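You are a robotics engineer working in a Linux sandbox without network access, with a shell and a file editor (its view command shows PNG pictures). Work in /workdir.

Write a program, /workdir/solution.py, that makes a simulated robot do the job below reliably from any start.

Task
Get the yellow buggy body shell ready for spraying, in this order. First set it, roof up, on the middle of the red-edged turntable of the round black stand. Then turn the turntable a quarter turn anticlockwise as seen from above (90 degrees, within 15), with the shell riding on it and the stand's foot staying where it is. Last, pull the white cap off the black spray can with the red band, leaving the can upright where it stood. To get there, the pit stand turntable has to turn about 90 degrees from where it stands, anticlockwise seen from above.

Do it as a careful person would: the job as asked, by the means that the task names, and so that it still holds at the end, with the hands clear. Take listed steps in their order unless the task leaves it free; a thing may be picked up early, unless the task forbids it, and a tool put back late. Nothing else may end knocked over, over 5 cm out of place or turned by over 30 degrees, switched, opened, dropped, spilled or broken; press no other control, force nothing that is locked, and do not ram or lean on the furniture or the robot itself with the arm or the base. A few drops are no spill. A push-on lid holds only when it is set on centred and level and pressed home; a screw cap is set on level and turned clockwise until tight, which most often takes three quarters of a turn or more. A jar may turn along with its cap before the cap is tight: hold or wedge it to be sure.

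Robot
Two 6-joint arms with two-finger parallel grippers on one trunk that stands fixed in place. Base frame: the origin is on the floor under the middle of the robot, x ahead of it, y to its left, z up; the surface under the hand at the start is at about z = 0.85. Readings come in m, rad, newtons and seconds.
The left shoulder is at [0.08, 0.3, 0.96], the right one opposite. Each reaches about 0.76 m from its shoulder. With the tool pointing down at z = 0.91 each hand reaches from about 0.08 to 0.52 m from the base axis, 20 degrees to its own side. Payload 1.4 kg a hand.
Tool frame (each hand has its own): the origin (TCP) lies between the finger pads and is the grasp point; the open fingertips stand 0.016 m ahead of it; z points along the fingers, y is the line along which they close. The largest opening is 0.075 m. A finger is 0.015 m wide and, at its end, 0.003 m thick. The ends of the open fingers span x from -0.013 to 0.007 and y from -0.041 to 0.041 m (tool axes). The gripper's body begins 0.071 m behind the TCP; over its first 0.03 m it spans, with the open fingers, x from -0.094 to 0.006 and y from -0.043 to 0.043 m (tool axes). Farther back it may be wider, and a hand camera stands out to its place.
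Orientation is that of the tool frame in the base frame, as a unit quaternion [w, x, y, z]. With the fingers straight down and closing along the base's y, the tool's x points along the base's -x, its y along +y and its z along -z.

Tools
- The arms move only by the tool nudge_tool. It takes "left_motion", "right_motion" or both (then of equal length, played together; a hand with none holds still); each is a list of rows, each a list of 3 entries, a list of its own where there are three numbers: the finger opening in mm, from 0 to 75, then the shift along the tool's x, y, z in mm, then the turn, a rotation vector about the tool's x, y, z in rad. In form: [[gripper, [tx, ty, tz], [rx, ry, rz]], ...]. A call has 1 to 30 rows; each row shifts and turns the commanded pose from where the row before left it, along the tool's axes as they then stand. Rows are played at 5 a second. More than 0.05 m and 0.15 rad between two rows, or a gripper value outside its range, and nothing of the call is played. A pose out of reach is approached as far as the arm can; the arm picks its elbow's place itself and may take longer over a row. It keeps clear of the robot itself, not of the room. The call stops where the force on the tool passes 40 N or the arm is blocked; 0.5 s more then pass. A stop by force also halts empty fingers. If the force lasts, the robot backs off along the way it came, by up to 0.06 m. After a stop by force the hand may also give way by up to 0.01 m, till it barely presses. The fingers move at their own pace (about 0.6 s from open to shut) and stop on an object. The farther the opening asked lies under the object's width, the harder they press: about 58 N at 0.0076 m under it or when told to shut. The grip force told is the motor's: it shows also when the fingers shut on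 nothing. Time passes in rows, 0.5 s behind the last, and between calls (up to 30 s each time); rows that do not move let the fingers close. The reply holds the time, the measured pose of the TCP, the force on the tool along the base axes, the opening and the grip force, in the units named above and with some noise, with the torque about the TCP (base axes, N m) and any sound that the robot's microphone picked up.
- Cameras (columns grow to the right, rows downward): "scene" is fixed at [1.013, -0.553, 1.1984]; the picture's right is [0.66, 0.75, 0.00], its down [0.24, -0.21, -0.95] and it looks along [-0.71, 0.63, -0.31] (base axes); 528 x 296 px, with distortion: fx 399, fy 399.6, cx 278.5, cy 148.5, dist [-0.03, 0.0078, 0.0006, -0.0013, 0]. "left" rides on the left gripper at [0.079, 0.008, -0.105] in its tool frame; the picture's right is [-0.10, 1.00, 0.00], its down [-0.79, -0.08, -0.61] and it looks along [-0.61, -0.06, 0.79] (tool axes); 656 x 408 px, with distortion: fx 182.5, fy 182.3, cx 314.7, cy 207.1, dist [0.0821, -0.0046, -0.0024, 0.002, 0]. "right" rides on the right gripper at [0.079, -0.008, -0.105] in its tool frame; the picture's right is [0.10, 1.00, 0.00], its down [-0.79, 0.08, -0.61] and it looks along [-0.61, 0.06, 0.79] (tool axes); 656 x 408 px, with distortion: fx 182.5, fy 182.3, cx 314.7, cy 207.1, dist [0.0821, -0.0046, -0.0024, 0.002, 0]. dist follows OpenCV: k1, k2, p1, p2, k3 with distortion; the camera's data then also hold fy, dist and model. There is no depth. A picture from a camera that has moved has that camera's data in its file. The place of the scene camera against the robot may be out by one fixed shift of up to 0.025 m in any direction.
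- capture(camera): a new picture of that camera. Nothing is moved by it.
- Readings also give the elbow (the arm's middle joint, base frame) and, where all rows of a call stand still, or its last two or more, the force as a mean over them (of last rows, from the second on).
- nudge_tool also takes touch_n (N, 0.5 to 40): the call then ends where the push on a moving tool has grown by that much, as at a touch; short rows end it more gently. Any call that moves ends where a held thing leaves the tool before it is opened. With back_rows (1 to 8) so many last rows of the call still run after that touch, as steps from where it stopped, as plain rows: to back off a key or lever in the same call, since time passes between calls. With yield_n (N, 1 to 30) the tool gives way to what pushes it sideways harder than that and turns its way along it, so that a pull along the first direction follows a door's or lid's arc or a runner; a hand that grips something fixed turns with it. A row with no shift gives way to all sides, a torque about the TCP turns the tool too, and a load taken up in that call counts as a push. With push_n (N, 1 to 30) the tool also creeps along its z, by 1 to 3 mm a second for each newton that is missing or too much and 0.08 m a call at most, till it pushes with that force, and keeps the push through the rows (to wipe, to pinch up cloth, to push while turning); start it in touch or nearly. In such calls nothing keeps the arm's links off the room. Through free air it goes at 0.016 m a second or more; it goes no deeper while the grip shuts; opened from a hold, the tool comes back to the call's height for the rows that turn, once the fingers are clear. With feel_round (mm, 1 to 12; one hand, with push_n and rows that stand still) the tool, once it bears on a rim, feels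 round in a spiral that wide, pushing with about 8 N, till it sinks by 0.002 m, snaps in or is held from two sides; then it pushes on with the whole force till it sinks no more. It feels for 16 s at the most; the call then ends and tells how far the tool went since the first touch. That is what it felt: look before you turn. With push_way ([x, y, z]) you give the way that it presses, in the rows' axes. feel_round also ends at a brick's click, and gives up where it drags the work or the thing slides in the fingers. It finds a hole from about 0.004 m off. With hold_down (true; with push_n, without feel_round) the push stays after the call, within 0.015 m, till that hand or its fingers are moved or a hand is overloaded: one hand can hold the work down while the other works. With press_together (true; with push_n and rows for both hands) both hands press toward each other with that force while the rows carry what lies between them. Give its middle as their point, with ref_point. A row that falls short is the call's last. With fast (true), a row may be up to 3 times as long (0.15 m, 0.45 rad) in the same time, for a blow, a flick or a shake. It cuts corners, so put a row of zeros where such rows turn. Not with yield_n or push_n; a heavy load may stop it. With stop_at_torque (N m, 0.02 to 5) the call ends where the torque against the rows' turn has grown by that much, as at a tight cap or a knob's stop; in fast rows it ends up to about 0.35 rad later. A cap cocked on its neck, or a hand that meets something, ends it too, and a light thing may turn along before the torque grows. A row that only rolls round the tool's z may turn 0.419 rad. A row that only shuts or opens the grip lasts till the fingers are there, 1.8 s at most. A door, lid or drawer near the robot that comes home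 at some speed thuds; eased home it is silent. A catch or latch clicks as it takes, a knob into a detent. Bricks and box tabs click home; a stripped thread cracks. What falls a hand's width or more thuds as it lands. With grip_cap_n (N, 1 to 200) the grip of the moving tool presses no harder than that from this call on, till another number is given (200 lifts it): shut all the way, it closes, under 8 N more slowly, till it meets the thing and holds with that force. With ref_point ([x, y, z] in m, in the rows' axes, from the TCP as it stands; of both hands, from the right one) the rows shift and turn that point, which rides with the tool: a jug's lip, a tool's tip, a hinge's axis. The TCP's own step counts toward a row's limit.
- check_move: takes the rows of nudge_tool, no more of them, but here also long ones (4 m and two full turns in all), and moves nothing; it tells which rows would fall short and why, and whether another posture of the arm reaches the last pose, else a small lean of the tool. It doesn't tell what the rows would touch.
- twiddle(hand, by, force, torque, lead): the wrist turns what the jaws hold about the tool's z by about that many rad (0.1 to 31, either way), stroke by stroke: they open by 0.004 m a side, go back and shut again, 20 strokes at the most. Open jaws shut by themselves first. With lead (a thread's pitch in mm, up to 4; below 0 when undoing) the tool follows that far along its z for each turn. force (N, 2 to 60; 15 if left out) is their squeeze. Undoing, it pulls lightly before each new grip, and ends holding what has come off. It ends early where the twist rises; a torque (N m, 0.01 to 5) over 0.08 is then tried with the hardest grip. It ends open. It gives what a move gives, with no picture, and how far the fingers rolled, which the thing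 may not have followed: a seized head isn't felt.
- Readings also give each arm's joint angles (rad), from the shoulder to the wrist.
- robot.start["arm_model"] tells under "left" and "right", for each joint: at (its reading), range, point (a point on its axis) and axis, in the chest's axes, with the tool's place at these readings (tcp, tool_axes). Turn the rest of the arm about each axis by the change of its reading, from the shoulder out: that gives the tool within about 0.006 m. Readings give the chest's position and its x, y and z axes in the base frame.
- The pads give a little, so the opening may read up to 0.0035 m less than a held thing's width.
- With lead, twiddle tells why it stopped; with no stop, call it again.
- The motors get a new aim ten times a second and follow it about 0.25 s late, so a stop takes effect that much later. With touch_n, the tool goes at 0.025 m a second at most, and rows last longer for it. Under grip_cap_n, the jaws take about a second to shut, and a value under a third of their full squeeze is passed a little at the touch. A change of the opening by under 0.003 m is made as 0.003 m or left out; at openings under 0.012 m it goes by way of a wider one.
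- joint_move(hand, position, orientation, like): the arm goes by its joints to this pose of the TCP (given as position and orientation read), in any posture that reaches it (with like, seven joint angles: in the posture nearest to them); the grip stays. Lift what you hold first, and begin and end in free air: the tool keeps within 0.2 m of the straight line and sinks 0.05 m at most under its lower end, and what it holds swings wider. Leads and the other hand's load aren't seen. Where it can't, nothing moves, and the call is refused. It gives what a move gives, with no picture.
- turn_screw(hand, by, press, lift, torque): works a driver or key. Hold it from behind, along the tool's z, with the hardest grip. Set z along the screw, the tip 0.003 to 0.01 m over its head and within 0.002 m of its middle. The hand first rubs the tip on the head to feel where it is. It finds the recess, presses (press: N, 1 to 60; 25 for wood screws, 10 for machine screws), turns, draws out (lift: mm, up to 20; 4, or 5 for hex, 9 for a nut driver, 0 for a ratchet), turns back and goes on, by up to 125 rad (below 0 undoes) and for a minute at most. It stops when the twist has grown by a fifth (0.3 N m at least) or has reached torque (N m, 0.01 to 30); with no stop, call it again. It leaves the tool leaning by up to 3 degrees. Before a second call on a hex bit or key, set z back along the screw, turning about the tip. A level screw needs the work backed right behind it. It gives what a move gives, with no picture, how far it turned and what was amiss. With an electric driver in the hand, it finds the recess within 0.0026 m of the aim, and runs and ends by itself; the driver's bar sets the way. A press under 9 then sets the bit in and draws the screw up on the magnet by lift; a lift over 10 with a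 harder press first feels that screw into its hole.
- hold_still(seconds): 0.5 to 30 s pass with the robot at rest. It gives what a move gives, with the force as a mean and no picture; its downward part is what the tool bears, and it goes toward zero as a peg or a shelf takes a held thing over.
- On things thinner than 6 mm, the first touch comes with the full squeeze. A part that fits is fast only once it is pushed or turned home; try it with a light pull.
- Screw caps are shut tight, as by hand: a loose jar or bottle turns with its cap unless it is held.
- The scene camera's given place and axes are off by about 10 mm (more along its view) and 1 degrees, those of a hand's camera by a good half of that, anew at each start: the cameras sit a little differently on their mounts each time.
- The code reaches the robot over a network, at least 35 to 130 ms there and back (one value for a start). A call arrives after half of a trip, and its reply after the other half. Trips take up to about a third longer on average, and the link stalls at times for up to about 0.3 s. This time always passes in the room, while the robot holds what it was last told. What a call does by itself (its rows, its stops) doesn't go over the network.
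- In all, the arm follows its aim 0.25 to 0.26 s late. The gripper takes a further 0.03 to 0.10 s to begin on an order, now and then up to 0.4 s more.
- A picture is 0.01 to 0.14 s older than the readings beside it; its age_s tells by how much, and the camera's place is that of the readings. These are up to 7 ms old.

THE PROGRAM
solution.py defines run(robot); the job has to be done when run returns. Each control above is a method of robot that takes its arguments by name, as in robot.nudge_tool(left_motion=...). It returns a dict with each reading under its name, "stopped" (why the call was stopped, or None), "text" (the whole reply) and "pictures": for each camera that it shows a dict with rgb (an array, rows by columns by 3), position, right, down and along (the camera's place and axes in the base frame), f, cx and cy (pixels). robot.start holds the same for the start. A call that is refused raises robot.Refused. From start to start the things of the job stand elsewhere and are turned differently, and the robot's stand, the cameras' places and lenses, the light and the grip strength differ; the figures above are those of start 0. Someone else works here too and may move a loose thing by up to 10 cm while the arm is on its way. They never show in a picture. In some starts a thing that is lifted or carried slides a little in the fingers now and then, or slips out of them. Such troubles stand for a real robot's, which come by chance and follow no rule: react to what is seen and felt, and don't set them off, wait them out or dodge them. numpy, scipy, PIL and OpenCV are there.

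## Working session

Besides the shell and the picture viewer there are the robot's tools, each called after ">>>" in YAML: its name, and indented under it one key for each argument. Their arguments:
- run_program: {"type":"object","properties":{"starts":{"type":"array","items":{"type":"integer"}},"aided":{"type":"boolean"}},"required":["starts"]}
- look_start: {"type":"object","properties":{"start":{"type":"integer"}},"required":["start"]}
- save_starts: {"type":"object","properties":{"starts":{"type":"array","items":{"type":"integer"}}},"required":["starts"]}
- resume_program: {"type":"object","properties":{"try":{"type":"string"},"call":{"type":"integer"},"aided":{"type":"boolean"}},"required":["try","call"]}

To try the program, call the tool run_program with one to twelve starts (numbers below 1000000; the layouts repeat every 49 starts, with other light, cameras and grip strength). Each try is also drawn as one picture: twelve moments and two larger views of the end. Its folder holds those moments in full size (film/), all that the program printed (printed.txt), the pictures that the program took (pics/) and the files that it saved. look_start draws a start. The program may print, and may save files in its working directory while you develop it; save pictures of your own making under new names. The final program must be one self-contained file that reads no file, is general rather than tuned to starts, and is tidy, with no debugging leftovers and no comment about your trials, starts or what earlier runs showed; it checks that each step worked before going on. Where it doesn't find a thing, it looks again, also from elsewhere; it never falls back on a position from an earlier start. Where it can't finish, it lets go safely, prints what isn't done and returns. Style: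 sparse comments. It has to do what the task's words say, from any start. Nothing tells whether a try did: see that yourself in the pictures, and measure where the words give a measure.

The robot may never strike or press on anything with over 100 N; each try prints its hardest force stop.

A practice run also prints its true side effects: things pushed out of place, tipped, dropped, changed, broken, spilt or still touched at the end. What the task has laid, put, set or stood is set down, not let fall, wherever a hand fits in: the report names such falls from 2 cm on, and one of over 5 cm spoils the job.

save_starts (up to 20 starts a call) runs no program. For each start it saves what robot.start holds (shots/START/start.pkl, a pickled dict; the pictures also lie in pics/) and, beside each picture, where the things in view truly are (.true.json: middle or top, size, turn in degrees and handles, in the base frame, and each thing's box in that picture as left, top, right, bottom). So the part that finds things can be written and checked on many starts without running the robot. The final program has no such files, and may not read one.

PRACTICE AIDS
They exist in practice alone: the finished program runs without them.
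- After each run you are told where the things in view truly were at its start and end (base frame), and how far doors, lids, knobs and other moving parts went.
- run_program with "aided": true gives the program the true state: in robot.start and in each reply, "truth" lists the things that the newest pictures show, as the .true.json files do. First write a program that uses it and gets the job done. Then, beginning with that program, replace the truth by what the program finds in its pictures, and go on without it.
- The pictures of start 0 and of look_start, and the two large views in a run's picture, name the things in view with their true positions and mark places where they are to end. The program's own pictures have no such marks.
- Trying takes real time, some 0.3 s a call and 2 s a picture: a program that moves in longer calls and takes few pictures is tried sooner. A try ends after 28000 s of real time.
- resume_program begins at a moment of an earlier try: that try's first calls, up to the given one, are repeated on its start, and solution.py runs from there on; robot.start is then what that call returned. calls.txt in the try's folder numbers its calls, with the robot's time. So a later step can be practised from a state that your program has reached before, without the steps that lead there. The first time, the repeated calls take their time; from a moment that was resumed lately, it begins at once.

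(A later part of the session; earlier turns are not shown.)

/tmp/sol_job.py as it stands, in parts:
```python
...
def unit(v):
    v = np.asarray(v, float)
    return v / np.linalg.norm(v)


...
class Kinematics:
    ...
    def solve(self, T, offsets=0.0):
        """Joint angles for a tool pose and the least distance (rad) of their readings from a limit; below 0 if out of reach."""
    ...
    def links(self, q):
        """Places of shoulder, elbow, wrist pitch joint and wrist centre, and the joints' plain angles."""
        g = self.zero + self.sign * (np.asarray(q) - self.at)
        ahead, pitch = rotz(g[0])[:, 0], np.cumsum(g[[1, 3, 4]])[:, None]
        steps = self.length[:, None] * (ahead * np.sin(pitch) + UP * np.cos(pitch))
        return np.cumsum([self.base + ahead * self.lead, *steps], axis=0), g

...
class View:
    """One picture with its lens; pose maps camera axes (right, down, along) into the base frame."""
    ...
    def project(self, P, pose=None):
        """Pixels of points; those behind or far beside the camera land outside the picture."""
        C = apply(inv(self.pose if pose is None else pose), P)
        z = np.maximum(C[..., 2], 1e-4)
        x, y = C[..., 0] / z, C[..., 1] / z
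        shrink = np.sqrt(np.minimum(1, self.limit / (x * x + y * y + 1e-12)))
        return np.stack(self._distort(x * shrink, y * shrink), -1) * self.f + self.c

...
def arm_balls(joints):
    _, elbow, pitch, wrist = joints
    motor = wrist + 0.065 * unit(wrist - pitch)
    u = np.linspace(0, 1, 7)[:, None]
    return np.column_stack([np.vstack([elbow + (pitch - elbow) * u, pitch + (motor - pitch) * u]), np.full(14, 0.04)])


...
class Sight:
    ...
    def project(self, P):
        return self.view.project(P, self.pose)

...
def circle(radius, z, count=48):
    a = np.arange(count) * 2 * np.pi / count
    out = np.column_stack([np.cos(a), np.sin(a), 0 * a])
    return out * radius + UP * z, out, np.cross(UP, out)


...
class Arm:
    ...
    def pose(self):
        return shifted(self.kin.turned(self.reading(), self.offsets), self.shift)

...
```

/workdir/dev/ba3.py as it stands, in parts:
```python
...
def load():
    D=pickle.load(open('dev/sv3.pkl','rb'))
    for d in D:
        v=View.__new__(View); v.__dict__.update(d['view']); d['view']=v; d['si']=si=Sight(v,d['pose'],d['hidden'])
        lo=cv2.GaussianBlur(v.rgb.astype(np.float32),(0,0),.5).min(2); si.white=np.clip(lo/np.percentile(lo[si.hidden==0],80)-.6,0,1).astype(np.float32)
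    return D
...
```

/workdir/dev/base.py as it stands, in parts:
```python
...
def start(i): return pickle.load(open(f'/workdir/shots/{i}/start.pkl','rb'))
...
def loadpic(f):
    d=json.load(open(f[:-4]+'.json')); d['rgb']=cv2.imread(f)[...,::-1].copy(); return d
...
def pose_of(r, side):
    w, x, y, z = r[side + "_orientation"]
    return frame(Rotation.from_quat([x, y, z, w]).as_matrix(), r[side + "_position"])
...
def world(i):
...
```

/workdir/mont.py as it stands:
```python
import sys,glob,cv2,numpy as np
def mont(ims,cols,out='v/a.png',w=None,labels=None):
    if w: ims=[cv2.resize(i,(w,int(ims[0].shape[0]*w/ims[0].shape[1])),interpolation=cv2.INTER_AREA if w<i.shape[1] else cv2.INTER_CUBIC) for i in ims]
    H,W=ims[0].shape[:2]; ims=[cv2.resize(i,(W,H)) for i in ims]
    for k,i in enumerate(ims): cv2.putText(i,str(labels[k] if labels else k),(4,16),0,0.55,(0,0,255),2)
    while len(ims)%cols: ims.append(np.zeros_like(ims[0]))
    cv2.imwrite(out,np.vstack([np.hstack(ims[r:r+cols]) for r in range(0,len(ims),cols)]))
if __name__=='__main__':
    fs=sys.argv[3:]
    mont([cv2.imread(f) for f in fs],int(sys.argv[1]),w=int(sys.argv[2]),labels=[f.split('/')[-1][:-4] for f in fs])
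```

>>> resume_program:
  try: "072_start2048"
  call: 53
  aided: true

```text
start 2048: the program ran to its end; ended at 121 s after 3 calls; force stops 0; side effects: paint/cap is still touched; picture: runs/073_start2048/film.png
truly, at the start (base frame, m): buggy body shell middle [0.411, -0.358, 0.872], turned -158.0 degrees; pit stand top top [0.52, -0.05, 0.902], turned -90.0 degrees; pit stand turntable middle [0.52, -0.05, 0.897], turned to -0.0 degrees (shut 0.0, open 360.0); red spray paint can middle [0.379, 0.168, 0.939], turned -100.0 degrees; lid middle [0.379, 0.168, 1.023], turned -100.0 degrees; kitchen scale middle [0.74, 0.24, 0.859], turned -90.0 degrees; pliers middle [0.638, 0.008, 0.858], turned -84.0 degrees; pit stand middle [0.52, -0.05, 0.871], turned -90.0 degrees; ribbed front wheel middle [0.69, -0.5, 0.877], turned 0.0 degrees; front suspension arm middle [0.688, -0.463, 0.875], turned to -0.1 degrees (shut -2.0, open 11.0); tie rod middle [0.705, -0.468, 0.877], slid to -0.0 (shut -0.007, open 0.007); front suspension arm middle [0.686, -0.386, 0.875], turned to -0.1 degrees (shut -2.0, open 11.0); steering bellcrank middle [0.715, -0.434, 0.872], turned to -0.0 degrees (shut -25.0, open 25.0); steering knuckle middle [0.688, -0.358, 0.877], turned to -0.0 degrees (shut -25.0, open 25.0); steering bellcrank middle [0.714, -0.414, 0.872], turned to -0.0 degrees (shut -25.0, open 25.0); ribbed front wheel middle [0.688, -0.352, 0.877], turned -3.0 degrees
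truly, at the end (base frame, m): buggy body shell middle [0.513, -0.051, 0.924], turned -40.0 degrees; pit stand turntable middle [0.52, -0.05, 0.897], turned to -1.6 degrees (shut 0.0, open 360.0); red spray paint can middle [0.384, 0.171, 0.941], turned -99.0 degrees; pit stand middle [0.52, -0.05, 0.871], turned -90.0 degrees; pliers middle [0.638, 0.008, 0.858], turned -84.0 degrees; lid middle [0.388, 0.173, 1.024], turned -99.0 degrees; kitchen scale tare button middle [0.654, 0.185, 0.869], slid to -0.0 (shut 0.0, open 0.002); servo tester switch middle [0.722, -0.161, 0.868], slid to 0.0 (shut 0.0, open 0.008); servo tester knob middle [0.739, -0.165, 0.872], turned to -0.0 degrees (shut -70.0, open 70.0); servo tester middle [0.74, -0.165, 0.86], turned -90.0 degrees; kitchen scale middle [0.74, 0.24, 0.859], turned -90.0 degrees; ribbed front wheel middle [0.688, -0.352, 0.877], turned -3.0 degrees
truly, parts that move: pit stand turntable turns from 0 (shut) to 360 (open) degrees: -0 at the start, -1.9 to -0 on the way, -1.6 at the end; front suspension arm turns from -2 (shut) to 11 (open) degrees: -0.1 at the start, -0.1 to -0.1 on the way, -0.1 at the end; tie rod slides from -7 (shut) to 7 (open) mm: -0 at the start, -0 to -0 on the way, -0 at the end; front suspension arm turns from -2 (shut) to 11 (open) degrees: -0.1 at the start, -0.1 to -0.1 on the way, -0.1 at the end; steering bellcrank turns from -25 (shut) to 25 (open) degrees: -0 at the start, -0 to -0 on the way, -0 at the end; steering knuckle turns from -25 (shut) to 25 (open) degrees: -0 at the start, -0 to -0 on the way, -0 at the end; steering bellcrank turns from -25 (shut) to 25 (open) degrees: -0 at the start, -0 to -0 on the way, -0 at the end; drag link slides from -6 (shut) to 6 (open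) mm: -0 at the start, -0 to -0 on the way, -0 at the end
taken
```

```bash
cd /workdir && cat runs/073_start2048/printed.txt | head -30 | cut -c1-250; ls runs/073_start2048/pics; python3 -c "
import cv2,glob
f=sorted(glob.glob('runs/073_start2048/pics/*scene.png'))[-1]; a=cv2.resize(cv2.imread(f),None,fx=2,fy=2,interpolation=cv2.INTER_CUBIC)
f=sorted(glob.glob('runs/073_start2048/pics/*left.png'))[-1]; b=cv2.imread(f)[::-1,::-1]; b=cv2.resize(b,(1056,657),interpolation=cv2.INTER_CUBIC)
import numpy as np; cv2.imwrite('v/a.png',np.vstack([a,b]))"
```

```text
taken
071_scene.json
071_scene.png
072_left.json
072_left.png
073_right.json
073_right.png
```

View /workdir/v/a.png

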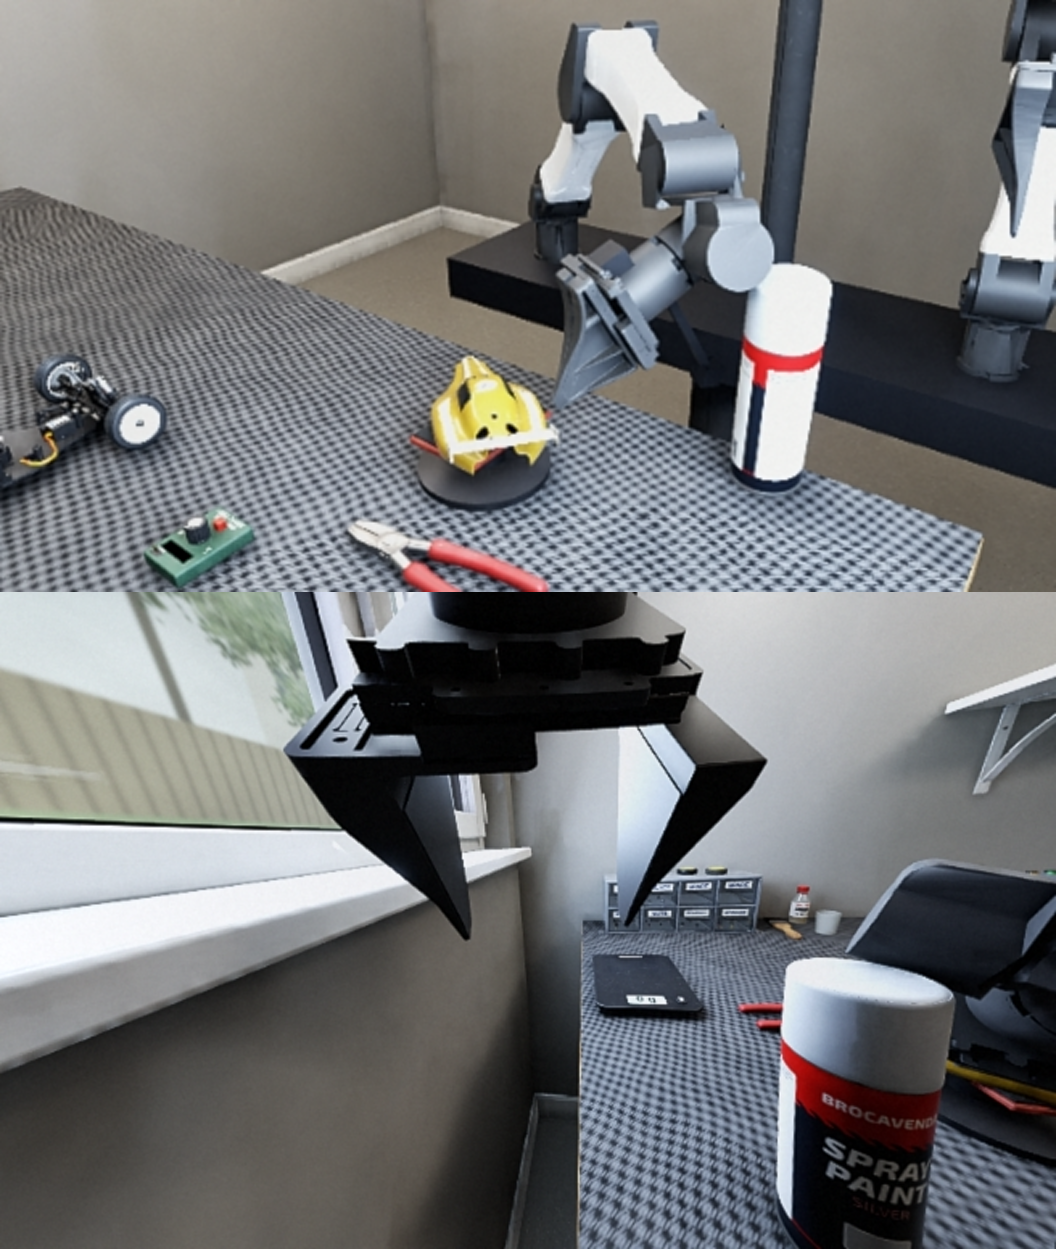

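```bash
cd /workdir && export OMP_NUM_THREADS=1 && cat dev/body.py; grep -n "motor" dev/*.py | cut -c1-200 | head; sed -n '/^class View/,/^def [a-z]/p' dev/cam.py | head -50; cat runs/073_start2048/pics/071_scene.json | head -c 900; python3 -c "
import pickle; s=pickle.load(open('shots/0/start.pkl','rb')); import pprint; pprint.pprint(s['arm_model']['right'],width=200,compact=True)"
```

```text
def strung(a, b, gap):
    a, b = np.array(a, float), np.array(b, float)
    return a + (b - a) * np.linspace(0, 1, int(np.ceil(np.linalg.norm((b - a)[:3]) / gap)) + 1)[:, None]


def beads(*corners, gap=6):
    """Balls (x, y, z, radius, given in mm) along a line through these corners."""
    return np.vstack([strung(a, b, gap) for a, b in zip(corners, corners[1:])]) / 1000


FINGER_BALLS = np.vstack([
    beads((-6, 1, 12, 1), (0, 1, 16, 1), (5, 1, 15, 1), (3, 4, -11, 4), gap=4),
    beads((3, 4, -11, 4), (0, 16, -50, 7)), beads((0, 3, -11, 3), (2, 4, -52, 4), gap=10),
    beads((-6, 1, 12, 1), (-37, 3, -23, 3), gap=4), beads((-37, 3, -23, 3), (-58, 4, -42, 4), (-88, 5, -53, 5)),
    beads((-14, 5, -14, 5), (-26, 10, -48, 11), gap=10)])
BODY_BALLS = np.vstack([beads((-2, y, -69, 10), (-84, y, -69, 10), gap=14) for y in (-38, -13, 13, 38)]
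                       + [beads((-44, 0, -95, 31), (-44, 0, -175, 31), gap=20), beads((-82, -12, -88, 14), (-82, 12, -88, 14), gap=12),
                          beads((-15, 0, -124, 6), (80, 0, -117, 9), gap=12), beads((84, -8, -112, 15), (84, 8, -112, 15), gap=16)])


def moved(T, balls):
    return np.column_stack([apply(T, balls[:, :3]), balls[:, 3]])


def hand_balls(T, opening):
    finger = FINGER_BALLS + [0, opening / 2, 0, 0]
    return moved(T, np.vstack([finger, finger * [1, -1, 1, 1], BODY_BALLS]))


def arm_balls(joints):
    _, elbow, pitch, wrist = joints
    motor = wrist + 0.065 * unit(wrist - pitch)
    u = np.linspace(0, 1, 7)[:, None]
    return np.column_stack([np.vstack([elbow + (pitch - elbow) * u, pitch + (motor - pitch) * u]), np.full(14, 0.04)])
dev/body.py:32:    motor = wrist + 0.065 * unit(wrist - pitch)
dev/body.py:34:    return np.column_stack([np.vstack([elbow + (pitch - elbow) * u, pitch + (motor - pitch) * u]), np.full(14, 0.04)])
dev/hand.py:15:    motor = box((-0.08, -0.008), (-0.036, 0.036), (-0.1, -0.17))
dev/hand.py:16:    return [finger, finger * [1, -1, 1], rail, motor]
class View:
    """One picture with its lens; pose maps camera axes (right, down, along) into the base frame."""

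    def __init__(self, pic):
        self.rgb = np.ascontiguousarray(pic["rgb"])
        self.gray = np.log(self.rgb.astype(np.float32).mean(2) + 8)
        self.f = np.array([pic["f"], pic.get("fy", pic["f"])])
        self.c = np.array([pic["cx"], pic["cy"]])
        self.dist = np.array(pic.get("dist", np.zeros(5)), float)
        R = Rotation.from_matrix(np.column_stack([pic["right"], pic["down"], pic["along"]])).as_matrix()
        self.pose = frame(R, pic["position"])
        self.size = np.array(self.rgb.shape[1::-1])
        corners = np.array([[0, 0], [0, 1], [1, 0], [1, 1]]) * self.size
        self.limit = 1.1 * (self.normal(corners) ** 2).sum(-1).max()

    def _distort(self, x, y):
        k1, k2, p1, p2, k3 = self.dist
        r2 = x * x + y * y
        g = 1 + r2 * (k1 + r2 * (k2 + r2 * k3))
        return x * g + 2 * p1 * x * y + p2 * (r2 + 2 * x * x), y * g + p1 * (r2 + 2 * y * y) + 2 * p2 * x * y

    def normal(self, px):
        goal = (np.asarray(px, float) - self.c) / self.f
        n = goal.copy()
        for _ in range(25):
            n += 0.7 * (goal - np.stack(self._distort(n[..., 0], n[..., 1]), -1))
        return n

    def project(self, P, pose=None):
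        """Pixels of points; those behind or far beside the camera land outside the picture."""
        C = apply(inv(self.pose if pose is None else pose), P)
        z = np.maximum(C[..., 2], 1e-4)
        x, y = C[..., 0] / z, C[..., 1] / z
        shrink = np.sqrt(np.minimum(1, self.limit / (x * x + y * y + 1e-12)))
        return np.stack(self._distort(x * shrink, y * shrink), -1) * self.f + self.c

    def rays(self, px, pose=None):
        n = self.normal(px)
        return np.concatenate([n, np.ones_like(n[..., :1])], -1) @ (self.pose if pose is None else pose)[:3, :3].T

    def on_plane(self, px, z, pose=None):
        o = (self.pose if pose is None else pose)[:3, 3]
        d = self.rays(px, pose)
        return o + d * ((z - o[2]) / np.minimum(d[..., 2:], -1e-3))

    def inside(self, px, margin=2):
        return ((px >= margin) & (px <= self.size - 1 - margin)).all(-1)


def sample(image, px, border=0):
{"position": [0.9698, 0.3852, 1.3188], "right": [-0.5876, 0.8092, 0.0], "down": [0.33, 0.2397, -0.913], "along": [-0.7388, -0.5365, -0.4079], "f": 400.8, "cx": 278.5, "cy": 148.5, "fy": 401.5, "dist": [-0.03, 0.0078, 0.0006, -0.0013, 0], "model": "radial", "age_s": 0.032}{'at': [0.00454, 0.46775, 0.0, 1.62804, 1.04266, 1.56294, -0.00419],
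 'axis': [[0.0, 0.0, 1.0], [-0.0045, 1.0, 0.0], [0.0, 0.0, 0.0], [-0.0045, 1.0, 0.0], [-0.0045, 1.0, 0.0], [-1.0, -0.0045, -0.0032], [0.0032, 0.0078, -1.0]],
 'point': [[0.06, -0.3, -0.0409], [0.08, -0.2999, 0.0], [0.08, -0.2999, 0.0], [0.199, -0.2994, 0.2356], [0.4411, -0.2983, 0.1648], [0.4808, -0.2981, 0.0909], [0.4414, -0.298, 0.0555]],
 'range': [[-2.58309, 3.01942], [-1.53589, 2.05949], [0.0, 0.0], [0.03491, 3.05433], [-1.53589, 1.53589], [0.03491, 3.10669], [-2.05949, 2.05949]],
 'slides': [False, False, False, False, False, False, False],
 'tcp': [0.3979, -0.2974, -0.0756],
 'tool_axes': [[-1.0, -0.0086, -0.0032], [-0.0086, 0.9999, 0.0078], [0.0032, 0.0078, -1.0]]}
```

```bash
cd /workdir && export OMP_NUM_THREADS=1 && cat > dev/u4.py <<'E'
exec(open('/workdir/dev/base.py').read())
def nb(j):
    _, elbow, pitch, wrist = j
    down=unit(wrist-pitch); side=unit(np.cross(UP,elbow-j[0])) ; ahead=np.cross(down,side)*-1
    ahead=ahead*np.sign(ahead@(np.cross(np.cross(wrist-j[0],UP),down))*1) if 0 else np.cross(side,down)*-1
    return pitch,wrist,ahead,side,down
def draw(v,A,T,crop,s=4):
    im=cv2.resize(v.rgb[...,::-1],None,fx=s,fy=s,interpolation=cv2.INTER_CUBIC); im=(255*(im/255.)**.7).astype(np.uint8); o=im.copy()
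    j=A.kin.links(A.kin.solve(T)[0])[0]
    for b in arm_balls(j):
        px=v.project(b[:3]); r=b[3]*v.f[0]/np.linalg.norm(b[:3]-v.pose[:3,3]); cv2.circle(o,tuple(((px+.5)*s).astype(int).tolist()),int(r*s),(0,255,0),1)
    pitch,wrist,ahead,side,down=nb(j)
    for d in (0,.04,.08):
        ring=wrist+d*ahead+.03*(np.cos(np.arange(24)*np.pi/12)[:,None]*side+np.sin(np.arange(24)*np.pi/12)[:,None]*down)
        cv2.polylines(o,[((v.project(ring)+.5)*s).astype(np.int32)],True,(0,0,255),1)
    c=((v.project(wrist)+.5)*s).astype(int); h=crop
    o=np.pad(o,((h,h),(h,h),(0,0))); return o[c[1]:c[1]+2*h,c[0]:c[0]+2*h]
B,L,R=world(39)
v=View(loadpic('runs/073_start2048/pics/071_scene.png')); vr=View(loadpic('runs/073_start2048/pics/073_right.png'))
ims=[draw(v,R,vr.pose@inv(R.given_mount),260)]
for i in (0,3,5,7,11):
    s=start(i); B,L,R=world(i); v=View(s['pictures']['scene'])
    A=min((L,R),key=lambda A:np.linalg.norm(np.array(s[A.side+'_position'])-v.pose[:3,3])) if i!=7 else L
    ims.append(draw(v,A,pose_of(s,A.side),260))
cv2.imwrite('v/a.png',np.vstack([np.hstack(ims[:3]),np.hstack(ims[3:])]))
E
python3 dev/u4.py
```

```text
(no output)
```

View /workdir/v/a.png

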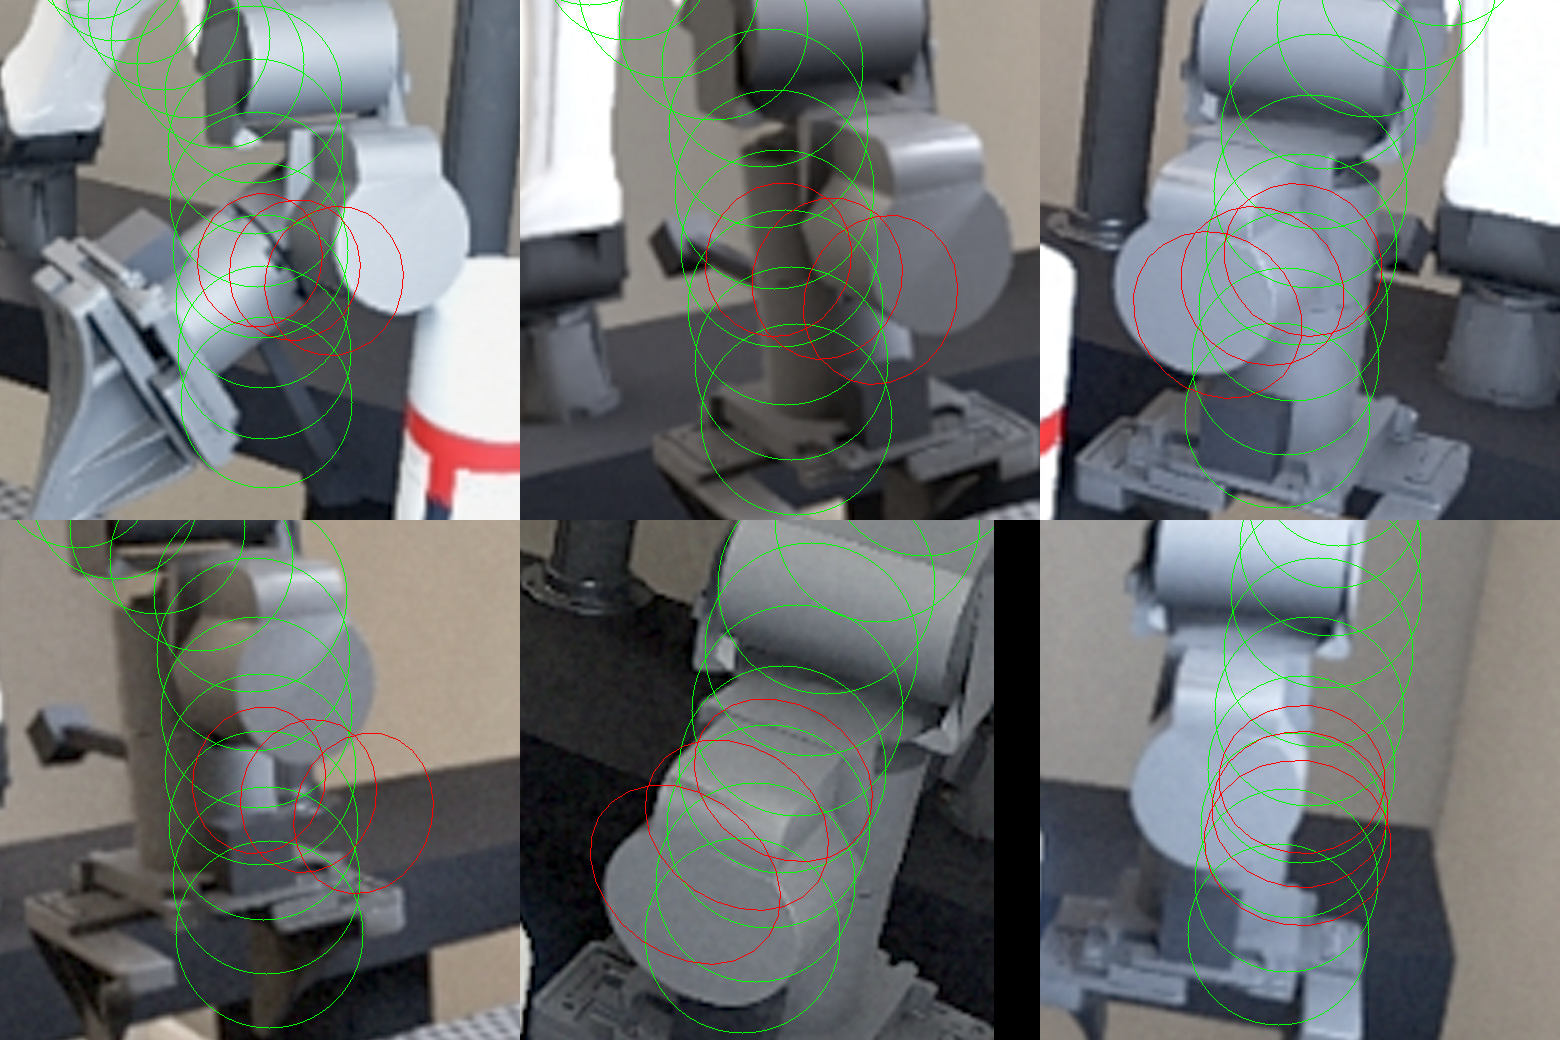

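>>> resume_program:
  try: "072_start2048"
  call: 174

```text
start 2048: the program ran to its end; ended at 360 s after 3 calls; force stops 0; side effects: pit table is still touched; picture: runs/074_start2048/film.png
truly, at the start (base frame, m): buggy body shell middle [0.411, -0.358, 0.872], turned -158.0 degrees; pit stand top top [0.52, -0.05, 0.902], turned -90.0 degrees; pit stand turntable middle [0.52, -0.05, 0.897], turned to -0.0 degrees (shut 0.0, open 360.0); red spray paint can middle [0.379, 0.168, 0.939], turned -100.0 degrees; lid middle [0.379, 0.168, 1.023], turned -100.0 degrees; kitchen scale middle [0.74, 0.24, 0.859], turned -90.0 degrees; pliers middle [0.638, 0.008, 0.858], turned -84.0 degrees; pit stand middle [0.52, -0.05, 0.871], turned -90.0 degrees; ribbed front wheel middle [0.69, -0.5, 0.877], turned 0.0 degrees; front suspension arm middle [0.688, -0.463, 0.875], turned to -0.1 degrees (shut -2.0, open 11.0); tie rod middle [0.705, -0.468, 0.877], slid to -0.0 (shut -0.007, open 0.007); front suspension arm middle [0.686, -0.386, 0.875], turned to -0.1 degrees (shut -2.0, open 11.0); steering bellcrank middle [0.715, -0.434, 0.872], turned to -0.0 degrees (shut -25.0, open 25.0); steering knuckle middle [0.688, -0.358, 0.877], turned to -0.0 degrees (shut -25.0, open 25.0); steering bellcrank middle [0.714, -0.414, 0.872], turned to -0.0 degrees (shut -25.0, open 25.0); ribbed front wheel middle [0.688, -0.352, 0.877], turned -3.0 degrees
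truly, at the end (base frame, m): buggy body shell middle [0.519, -0.05, 0.927], turned -101.0 degrees; pit stand top top [0.531, -0.052, 0.904], turned -53.0 degrees; pit stand turntable middle [0.531, -0.052, 0.9], turned to 29.1 degrees (shut 0.0, open 360.0); red spray paint can middle [0.38, 0.167, 0.939], turned -98.0 degrees; pit stand middle [0.53, -0.053, 0.873], turned -82.0 degrees; pliers middle [0.638, 0.008, 0.858], turned -84.0 degrees; lid middle [0.38, 0.167, 1.023], turned -98.0 degrees; servo tester switch middle [0.722, -0.161, 0.868], slid to 0.0 (shut 0.0, open 0.008); servo tester knob middle [0.739, -0.165, 0.872], turned to -0.0 degrees (shut -70.0, open 70.0); servo tester middle [0.74, -0.165, 0.86], turned -90.0 degrees; ribbed front wheel middle [0.688, -0.352, 0.877], turned -3.0 degrees; front suspension arm middle [0.686, -0.386, 0.875], turned to -0.1 degrees (shut -2.0, open 11.0); kitchen scale tare button middle [0.654, 0.185, 0.869], slid to -0.0 (shut 0.0, open 0.002); steering bellcrank middle [0.714, -0.414, 0.872], turned to -0.0 degrees (shut -25.0, open 25.0); servo lead middle [0.763, -0.384, 0.872]; steering bellcrank middle [0.715, -0.434, 0.872], turned to -0.0 degrees (shut -25.0, open 25.0)
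truly, parts that move: pit stand turntable turns from 0 (shut) to 360 (open) degrees: -0 at the start, -1.6 to 89.3 on the way, 29.1 at the end; front suspension arm turns from -2 (shut) to 11 (open) degrees: -0.1 at the start, -0.1 to -0.1 on the way, -0.1 at the end; tie rod slides from -7 (shut) to 7 (open) mm: -0 at the start, -0 to -0 on the way, -0 at the end; front suspension arm turns from -2 (shut) to 11 (open) degrees: -0.1 at the start, -0.1 to -0.1 on the way, -0.1 at the end; steering bellcrank turns from -25 (shut) to 25 (open) degrees: -0 at the start, -0 to -0 on the way, -0 at the end; steering knuckle turns from -25 (shut) to 25 (open) degrees: -0 at the start, -0 to -0 on the way, -0 at the end; steering bellcrank turns from -25 (shut) to 25 (open) degrees: -0 at the start, -0 to -0 on the way, -0 at the end; kitchen scale tare button slides from 0 (shut) to 2 (open) mm: -0 at the start, -0 to -0 on the way, -0 at the end
taken
```

>>> resume_program:
  try: "072_start2048"
  call: 179

```text
start 2048: the program ran to its end; ended at 367 s after 3 calls; force stops 0; side effects: shell is still touched; pit table is still touched; picture: runs/075_start2048/film.png
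truly, at the start (base frame, m): buggy body shell middle [0.411, -0.358, 0.872], turned -158.0 degrees; pit stand top top [0.52, -0.05, 0.902], turned -90.0 degrees; pit stand turntable middle [0.52, -0.05, 0.897], turned to -0.0 degrees (shut 0.0, open 360.0); red spray paint can middle [0.379, 0.168, 0.939], turned -100.0 degrees; lid middle [0.379, 0.168, 1.023], turned -100.0 degrees; kitchen scale middle [0.74, 0.24, 0.859], turned -90.0 degrees; pliers middle [0.638, 0.008, 0.858], turned -84.0 degrees; pit stand middle [0.52, -0.05, 0.871], turned -90.0 degrees; ribbed front wheel middle [0.69, -0.5, 0.877], turned 0.0 degrees; front suspension arm middle [0.688, -0.463, 0.875], turned to -0.1 degrees (shut -2.0, open 11.0); tie rod middle [0.705, -0.468, 0.877], slid to -0.0 (shut -0.007, open 0.007); front suspension arm middle [0.686, -0.386, 0.875], turned to -0.1 degrees (shut -2.0, open 11.0); steering bellcrank middle [0.715, -0.434, 0.872], turned to -0.0 degrees (shut -25.0, open 25.0); steering knuckle middle [0.688, -0.358, 0.877], turned to -0.0 degrees (shut -25.0, open 25.0); steering bellcrank middle [0.714, -0.414, 0.872], turned to -0.0 degrees (shut -25.0, open 25.0); ribbed front wheel middle [0.688, -0.352, 0.877], turned -3.0 degrees
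truly, at the end (base frame, m): buggy body shell middle [0.538, -0.06, 0.924], turned -60.0 degrees; pit stand turntable middle [0.547, -0.053, 0.897], turned to 56.6 degrees (shut 0.0, open 360.0); red spray paint can middle [0.38, 0.167, 0.939], turned -98.0 degrees; pit stand middle [0.547, -0.053, 0.871], turned -67.0 degrees; pliers middle [0.638, 0.008, 0.858], turned -84.0 degrees; servo tester switch middle [0.722, -0.161, 0.868], slid to 0.0 (shut 0.0, open 0.008); servo tester knob middle [0.739, -0.165, 0.872], turned to -0.0 degrees (shut -70.0, open 70.0); servo tester middle [0.74, -0.165, 0.86], turned -90.0 degrees; lid middle [0.38, 0.167, 1.023], turned -98.0 degrees; ribbed front wheel middle [0.688, -0.352, 0.877], turned -3.0 degrees; front suspension arm middle [0.686, -0.386, 0.875], turned to -0.1 degrees (shut -2.0, open 11.0); kitchen scale tare button middle [0.654, 0.185, 0.869], slid to -0.0 (shut 0.0, open 0.002); steering bellcrank middle [0.714, -0.414, 0.872], turned to -0.0 degrees (shut -25.0, open 25.0); servo lead middle [0.763, -0.384, 0.872]; servo plug middle [0.769, -0.393, 0.867], turned 88.0 degrees; steering bellcrank middle [0.715, -0.434, 0.872], turned to -0.0 degrees (shut -25.0, open 25.0)
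truly, parts that move: pit stand turntable turns from 0 (shut) to 360 (open) degrees: -0 at the start, -0 to 56.6 on the way, 56.6 at the end; front suspension arm turns from -2 (shut) to 11 (open) degrees: -0.1 at the start, -0.1 to -0.1 on the way, -0.1 at the end; tie rod slides from -7 (shut) to 7 (open) mm: -0 at the start, -0 to -0 on the way, -0 at the end; front suspension arm turns from -2 (shut) to 11 (open) degrees: -0.1 at the start, -0.1 to -0.1 on the way, -0.1 at the end; steering bellcrank turns from -25 (shut) to 25 (open) degrees: -0 at the start, -0 to -0 on the way, -0 at the end; steering knuckle turns from -25 (shut) to 25 (open) degrees: -0 at the start, -0 to -0 on the way, -0 at the end; steering bellcrank turns from -25 (shut) to 25 (open) degrees: -0 at the start, -0 to -0 on the way, -0 at the end; servo tester switch slides from 0 (shut) to 8 (open) mm: 0 at the start, 0 to 0 on the way, 0 at the end
taken
```

```bash
cd /workdir && python3 -c "
import cv2,glob,numpy as np
rows=[]
for r in ('074','075'):
    f=sorted(glob.glob(f'runs/{r}_start2048/pics/*scene.png'))[-1]; a=cv2.resize(cv2.imread(f)[130:280,150:340],None,fx=3.2,fy=3.2,interpolation=cv2.INTER_CUBIC)
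    f=sorted(glob.glob(f'runs/{r}_start2048/pics/*right.png'))[-1]; b=cv2.imread(f)[::-1,::-1][110:270,220:460]; b=cv2.resize(b,(720,480),interpolation=cv2.INTER_CUBIC)
    rows.append(np.hstack([a,b]))
cv2.imwrite('v/a.png',(255*(np.vstack(rows)/255.)**.7).astype(np.uint8))"; sed -n 90,98p dev/plan.py
```

```text
                break
    return [V for _, V in sorted(found, key=lambda t: t[0])]


# The shut fingers where they cross the turntable's edge: distance ahead of the TCP and half thickness.
BLADE = np.array([[0.0125, 0.0015], [0.01, 0.002], [0.007, 0.0025], [0.004, 0.003], [0.001, 0.004], [-0.005, 0.006]])
PUSH_Z, COAST, POOR_PUSH = TABLE + 0.046, np.radians(4), 28
PASSING = (0, 0.008, 0.016, 0.026, HOVER)  # heights at which the hand passes the shell on its way down to a push and up from it
```

View /workdir/v/a.png

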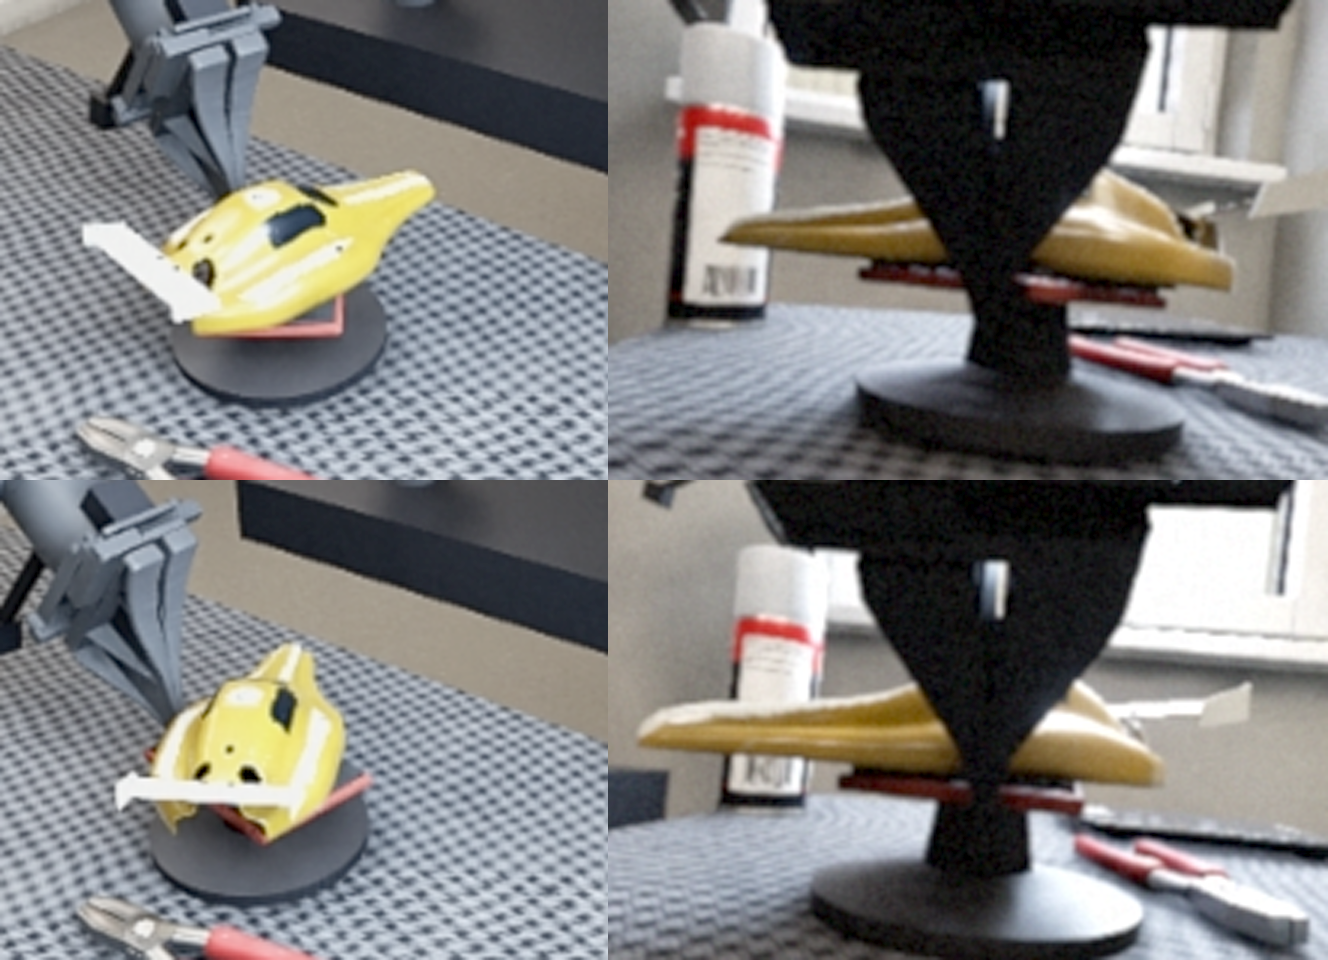

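```bash
cd /workdir && grep -l "leant" runs/*/log.txt | while read f; do echo "$f: $(grep -c leant $f) $(grep leant $f | head -1 | sed 's/.*|//' | cut -c1-120)"; done; grep -h "SEND" runs/0[67]*/log.txt | sed 's/.*| *//; s/[0-9.]\+/N/g' | sort | uniq -c | sort -rn | head -20 | cut -c1-230; sed -n '/    def send/,/    def push_on/p' dev/arm.py; awk '/is not turned/,/cap is not off/' runs/072_start2056/log.txt | grep -v "^#" | cut -c1-150
```

```text
runs/036_start140/log.txt: 2  the left forearm leant on something, up to 11 N / stopped in row 9 (left hand): the arm was blocked; the commanded pose
runs/072_start2048/log.txt: 4  the right forearm leant on something, up to 9 N
runs/072_start2056/log.txt: 7  the right forearm leant on something, up to 6 N
     96 
     46 heard: pop
     33 stopped in row N (right hand): the held thing left the tool; the commanded pose is now the measured one
     11 the right forearm leant on something, up to N N
      2 right hand out of reach, approached as far as the arm can: row N (row N: joint N at its end (N is at the shoulder); short by N m and N rad)
      1 right hand out of reach, approached as far as the arm can: row N (row N: the arm can't take that pose from this posture; short by N m and N rad)
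      1 left hand out of reach, approached as far as the arm can: row N (row N: joint N at its end (N is at the shoulder); short by N m and N rad)
      1 heard: pop / stopped in row N (right hand): the arm was blocked; the commanded pose is now the measured one
    def send(self, commands, step=0.02, turn=0.08, rest=0, **options):
        """Moves the commanded pose through these poses; gives the reason if the arm was stopped."""
        poses = [self.command]
        for T in commands:
            poses += spaced(poses[-1], T, step, turn)
        steps = [inv(A) @ B for A, B in zip(poses, poses[1:])] + [np.eye(4)] * rest
        rows = [[float(self.grip), (1000 * D[:3, 3]).tolist(), rotvec(D[:3, :3]).tolist()] for D in steps]
        self.command = poses[-1]
        for i in range(0, len(rows), 30):
            self.latest.update(self.robot.nudge_tool(**{self.side + "_motion": rows[i:i + 30]}, **options))
            # A row that falls short ends the call, and the command stays where the arm could get to.
            short = re.search(r"out of reach.*?\(row (\d+):.*?short by ([\d.]+) m", self.latest["text"])
            self.fell_short = bool(short)
            if short:
                A, B = (poses[min(i + int(short[1]) - k, len(poses) - 1)] for k in (0, 1))
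                self.command = between(A, B, min(float(short[2]) / max(apart(A, B)[0], 1e-4), 1))
            if self.latest["stopped"]:
                self.command, self.other.command = self.reading(), self.other.reading()
            if short or self.latest["stopped"]:
                break
        return self.latest["stopped"]

    def go(self, *path, **options):
        return self.send([self.as_read(T) for T in path], **options)

    def push_on(self, *path, **options):
===== the turntable is not turned 131.9
TURNED 0.0 next 86.0
costs 7.453161321169986 8.21823276538051 True
push right [ 52. -40. -40. -25. -10.   5.  20.  35.  35.  35.]
  hover True [[9, 21], [16, 17]] [-2.4  2.9]
   SEND right 143.7 lead [-10.5  -7.6 -18.9] 0.131 | the right forearm leant on something, up to 6 N
   SEND right 145.2 lead [-20.7 -17.3 -36.6] 0.207 | the right forearm leant on something, up to 9 N
   SEND right 146.0 lead [-20.  -16.8 -42.3] 0.216 | the right forearm leant on something, up to 9 N
   SEND right 147.2 lead [-18.  -19.4 -43.3] 0.222 | the right forearm leant on something, up to 9 N
   SEND right 148.1 lead [-19.5 -19.4 -43.4] 0.221 | the right forearm leant on something, up to 8 N
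  push err [10.9 10.2 22. ] F [-5.1 -5.5  4. ] finger at 137.1
   SEND right 149.7 lead [-14.  -14.2 -16.7] 0.147 | the right forearm leant on something, up to 9 N
   SEND right 150.5 lead [-8.7 -8.4 -5.8] 0.099 | the right forearm leant on something, up to 4 N
  push err [-4.9 -5.5 -9.6] F [2.9 3.3 1.3] finger at 150.8
  push err [-7.  -3.9 -7.7] F [-0.2 -0.1 -2.1] finger at 164.6
  push err [-2.   3.  -1.3] F [ 0.4  2.9 -1. ] finger at 178.5
  push err [ 0.9 -2.6 -1. ] F [-0.3  0.3 -1.1] finger at -167.4
  push err [1.9 0.9 6.5] F [-5.  -0.7 -1. ] finger at -153.2
  push err [4.  0.9 8.3] F [-5.2 -2.8  4.9] finger at -141.5
  leaning 1.5 1.54
  spot shell [ 0.5801 -0.1039  0.902 ] 90.6 
counts [[9, 24], [18, 18]] dyaw 1.7 match 0.84 616
  spot stand [ 0.5717 -0.1112  0.85  ] -137.2 
  spot can [0.5142 0.1032 0.8505] 0.0 
  fused [0.5172 0.1058]
OFFSET [-7.3  8.5]
TURNED 43.0 next 43.0
costs 0.7592192227132842 0.9325921493718331 True
push right [43. 20. 20. 20. 20. 20. 20.]
  hover True [[7, 21], [18, 18]] [ 1.7 -1.1]
  push err [0.6 0.  0.4] F [-4.3 -1.2 -2. ] finger at -175.5
  push err [ 0.5 -1.7 -4. ] F [ 4.7  2.5 -0.8] finger at -163.5
  push err [-0.2 -1.4 -0. ] F [ 0.5  0.9 -1.3] finger at -151.5
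  push err [ 1.3 -0.4  4.4] F [1.4 0.9 1.6] finger at -139.5
  spot shell [ 0.5743 -0.1043  0.902 ] 139.8 
counts [[16, 20], [16, 17]] dyaw -1.1 match 0.96 582
  spot stand [ 0.5741 -0.1164  0.85  ] -88.5 
  spot can MISS
OFFSET [-7.7  9.4]
TURNED 91.6 next 0.0
===== the cap is not off the can 210.0
```

```bash
cd /workdir && export OMP_NUM_THREADS=1 && cp dev/body.py dev/body_c15.py && cp dev/arm.py dev/arm_c15.py && grep -n "arm_balls\|\.balls(" dev/{arm,plan,job,bench}.py | cut -c1-230; sed -n '/^def length/,/^def vantages/p' dev/plan.py; sed -n '/^def can_holds/,$p' dev/plan.py
```

```text
dev/arm.py:98:        return np.vstack([hand_balls(T, opening), arm_balls(self.kin.links(self.joints(T))[0] + self.shift)])
dev/plan.py:22:    start, other = arm.pose(), arm.other.balls(arm.other.pose(), arm.other.opening())
dev/plan.py:26:        balls = arm.balls(T, arm.opening())
dev/plan.py:71:    other = np.vstack([arm.other.balls(arm.other.pose(), OPEN), *busy])
dev/plan.py:80:            balls, eye = arm.balls(V, OPEN), apply(V, arm.mount[:3, 3])
dev/plan.py:129:            balls = arm.balls(T, 0)
dev/plan.py:160:    return room if room < 0 else min(0.1 * room, *(bench.gap(arm.balls(T, OPEN), **changes) for T in path))
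dev/plan.py:290:            return np.vstack([sweep(D, P, angle)] + [arm.balls(T, 0) for T in path])
dev/plan.py:318:    bodies = [(m, G, left.balls(C @ G, OPEN)) for m, G in can_holds(bench, left, C, home)]
dev/plan.py:325:            balls = np.vstack([right.balls(T, OPEN) for T in path[1:3]])
dev/plan.py:360:                    balls = np.vstack([arm.balls(U, OPEN) for U in descent(T, 0.07)] + [outline("cap", frame(p=spots[i]))])
dev/job.py:200:            path = [U for U in swung if self.bench.gap(arm.balls(U, OPEN)) > 0.02] or path
dev/job.py:271:                    self.clear_can(D, angle, right.balls(D @ H, OPEN))
dev/job.py:347:        busy = [arm.balls(T, OPEN) for T in passes]
dev/job.py:648:        busy = [self.left.balls(backed(shifted(G, (M - C)[:3, 3]), d), OPEN) for M in places for d in (0, STANDOFF)]
def length(*path):
    return sum(np.dot(apart(A, B), [1, 0.08]) for A, B in zip(path, path[1:]))


def leg(arm, A, B):
    """Poses from A to B: on the straight line if that is within reach, or else joint by joint."""
    path = spaced(A, B, 0.025, 0.1)
    least = min(0, arm.room(A), arm.room(B))
    if min(map(arm.room, path)) < least - 1e-6:
        a, b = arm.joints(A), arm.joints(B)
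        path = [shifted(arm.kin.tool(a + (b - a) * u), arm.shift) for u in np.linspace(0, 1, 2 * len(path) + 1)[1:-1]] + [B]
    return path


def route(bench, arm, goal, load=None, space=0.025):
    """The shortest of some ways to the goal that keeps the arm clear, and its load (name, pose in the hand) clear and over the bench."""
    start, other = arm.pose(), arm.other.balls(arm.other.pose(), arm.other.opening())
    edge, random = min(bench.front() + 0.04, start[0, 3], goal[0, 3]), np.random.default_rng(0)

    def gap(T):
        balls = arm.balls(T, arm.opening())
        if not load:
            return min(bench.gap(balls), ball_gap(balls, other) - ARM_SPACE)
        balls = np.vstack([balls, outline(load[0], T @ load[1])])
        return min(bench.gap(balls, **{load[0]: None}), ball_gap(balls, other) - ARM_SPACE, T[0, 3] - edge + space)

    def clearance(A, B):
        worst = 0
        for T in leg(arm, A, B):
            wanted = min(space, *(g + 0.25 * length(T, E) for E, g in ends))
            worst = min(worst, gap(T) - wanted, T[2, 3] + 0.02 - min(start[2, 3], goal[2, 3]))
            if worst <= best:
                break
        return worst

    def stops(E, spread):
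        inward = -rotz(arm.outward(E[:3, 3]))[:, 0]
        poses = [backed(E, 0.08)] + [shifted(E, up * UP + back * inward) for up, back in ASIDE]
        if spread:
            poses += [shifted(arm.kin.tool(q), arm.shift) for q in random.normal(arm.joints(E), spread, (120, 7))]
        poses = [T for T in poses if arm.room(T) > 0.02 and T[2, 3] >= E[2, 3] - 0.005]
        return [(0, E)] + [(clearance(E, T), T) for T in poses]

    ends = [(start, gap(start) - 0.003), (goal, max(gap(goal), 0) - 0.003)]
    best, path = -0.012, None
    for spread in (0, 0.25, 0.45):
        ways = product(stops(start, spread), stops(goal, spread))
        for (a, A), (b, B) in sorted(ways, key=lambda v: length(start, v[0][1], v[1][1], goal)):
            worst = min(a, b, clearance(A, B)) if min(a, b) > best else best
            if worst > best:
                best, path = worst, leg(arm, start, A) + leg(arm, A, B) + leg(arm, B, goal)
            if best >= 0:
                break
        if best > -0.005:
            break
    if path is None:
        raise Failed(f"the {arm.side} arm finds no free way")
    return path


def vantages(bench, arm, names, heading=None, tilt=0.7, busy=()):
def can_holds(bench, arm, C, *others):
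    """Nearly level holds on the can's body that also serve at its other places, each with its margin."""
    found = []
    for a in np.radians(range(-80, 31, 8)):
        for tilt in (1.55, 1.47, 1.39):
            H = backed(aim(UP * BODY_HOLD, tilt, arm.outward(C[:3, 3]) + a), 0.003)
            spare = min(margin(bench, arm, approach(T @ H) + [raised(T @ H, 0.02)], can=None) for T in (C, *others))
            if spare > 0.008:
                found.append((min(spare, 0.05 * (tilt - 1.2)), H))
                break
    return found


def plan_uncap(bench, left, right, C, home, steepest=1.5):
    """Holds on the can at C, on its body for the left hand and on its cap for the right; or None."""
    if right.room(aim(C[:3, 3] + UP * CAP_HOLD, steepest, right.outward(C[:3, 3]))) < 0.1:
        return None
    bodies = [(m, G, left.balls(C @ G, OPEN)) for m, G in can_holds(bench, left, C, home)]
    best = (np.inf, None)
    for tilt, a in product(np.arange(0.9, steepest + 0.01, 0.1), np.radians(range(-30, 61, 10))):
        H = aim(UP * CAP_HOLD, tilt, right.outward(C[:3, 3]) + a)
        path = approach(C @ H) + [raised(C @ H, 0.04)]
        spare = margin(bench, right, path, can=None)
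        if spare > 0.006:
            balls = np.vstack([right.balls(T, OPEN) for T in path[1:3]])
            for m, G, holder in bodies:
                gap = ball_gap(balls, holder)
                cost = 4 * max(tilt - 1, 0) ** 2 + sum(np.exp(1 - g / 0.008) for g in (gap, spare, m)) + 0.7 * bench.whim()
                best = min(best, (cost if gap > 0.004 else np.inf, (G, H)), key=lambda t: t[0])
    return best[1]


def can_shifts(bench, C):
    """Places near the can, nearest first, that it can be moved to over bare mat."""
    depth = bench.free_depth("can")
    steps = np.arange(-0.135, 0.136, 0.015)
    for d in sorted(product(steps, steps, [0]), key=np.linalg.norm)[1:]:
        M = shifted(C, d)
        path = spaced(C, M, 0.01, 1)
        if all(depth(T[None, :3, 3])[0] > CAN_RADIUS + 0.004 for T in path) and bench.things_gap(outline("can", M), can=None) > 0.03:
            yield M


CAP_DOWN_TILT = 0.95


def plan_cap_place(bench, arm, height, busy):
    """The hand's pose that sets the cap, held at this height over its rim, on the nearest roomy patch of mat."""
    spots = CELLS[::8, ::8].reshape(-1, 3)
    free = bench.free_depth()
    depth = free(spots)
    cost = np.linalg.norm((spots - arm.pose()[:3, 3])[:, :2], axis=1) - 6 * np.minimum(depth, 0.075)
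    for i in np.argsort(cost):
        if depth[i] > CAN_RADIUS + 0.012:
            for a in (0, -0.35, 0.35, -0.7, 0.7):
                T = aim(spots[i] + UP * height, CAP_DOWN_TILT, arm.outward(spots[i]) + a)
                behind = T[:3, 3] - np.outer(np.arange(0.04, 0.17, 0.02), unit(T[:3, 2] * [1, 1, 0]))
                on_mat = behind[behind[:, 0] > bench.front() + 0.03]
                if (free(on_mat) > 0.02).all() and min(map(arm.room, descent(T, 0.07))) > 0.1:
                    balls = np.vstack([arm.balls(U, OPEN) for U in descent(T, 0.07)] + [outline("cap", frame(p=spots[i]))])
                    if min(bench.things_gap(balls), ball_gap(balls, busy) - ARM_SPACE) > 0.03:
                        return T
    raise Failed("no free place for the cap")
```

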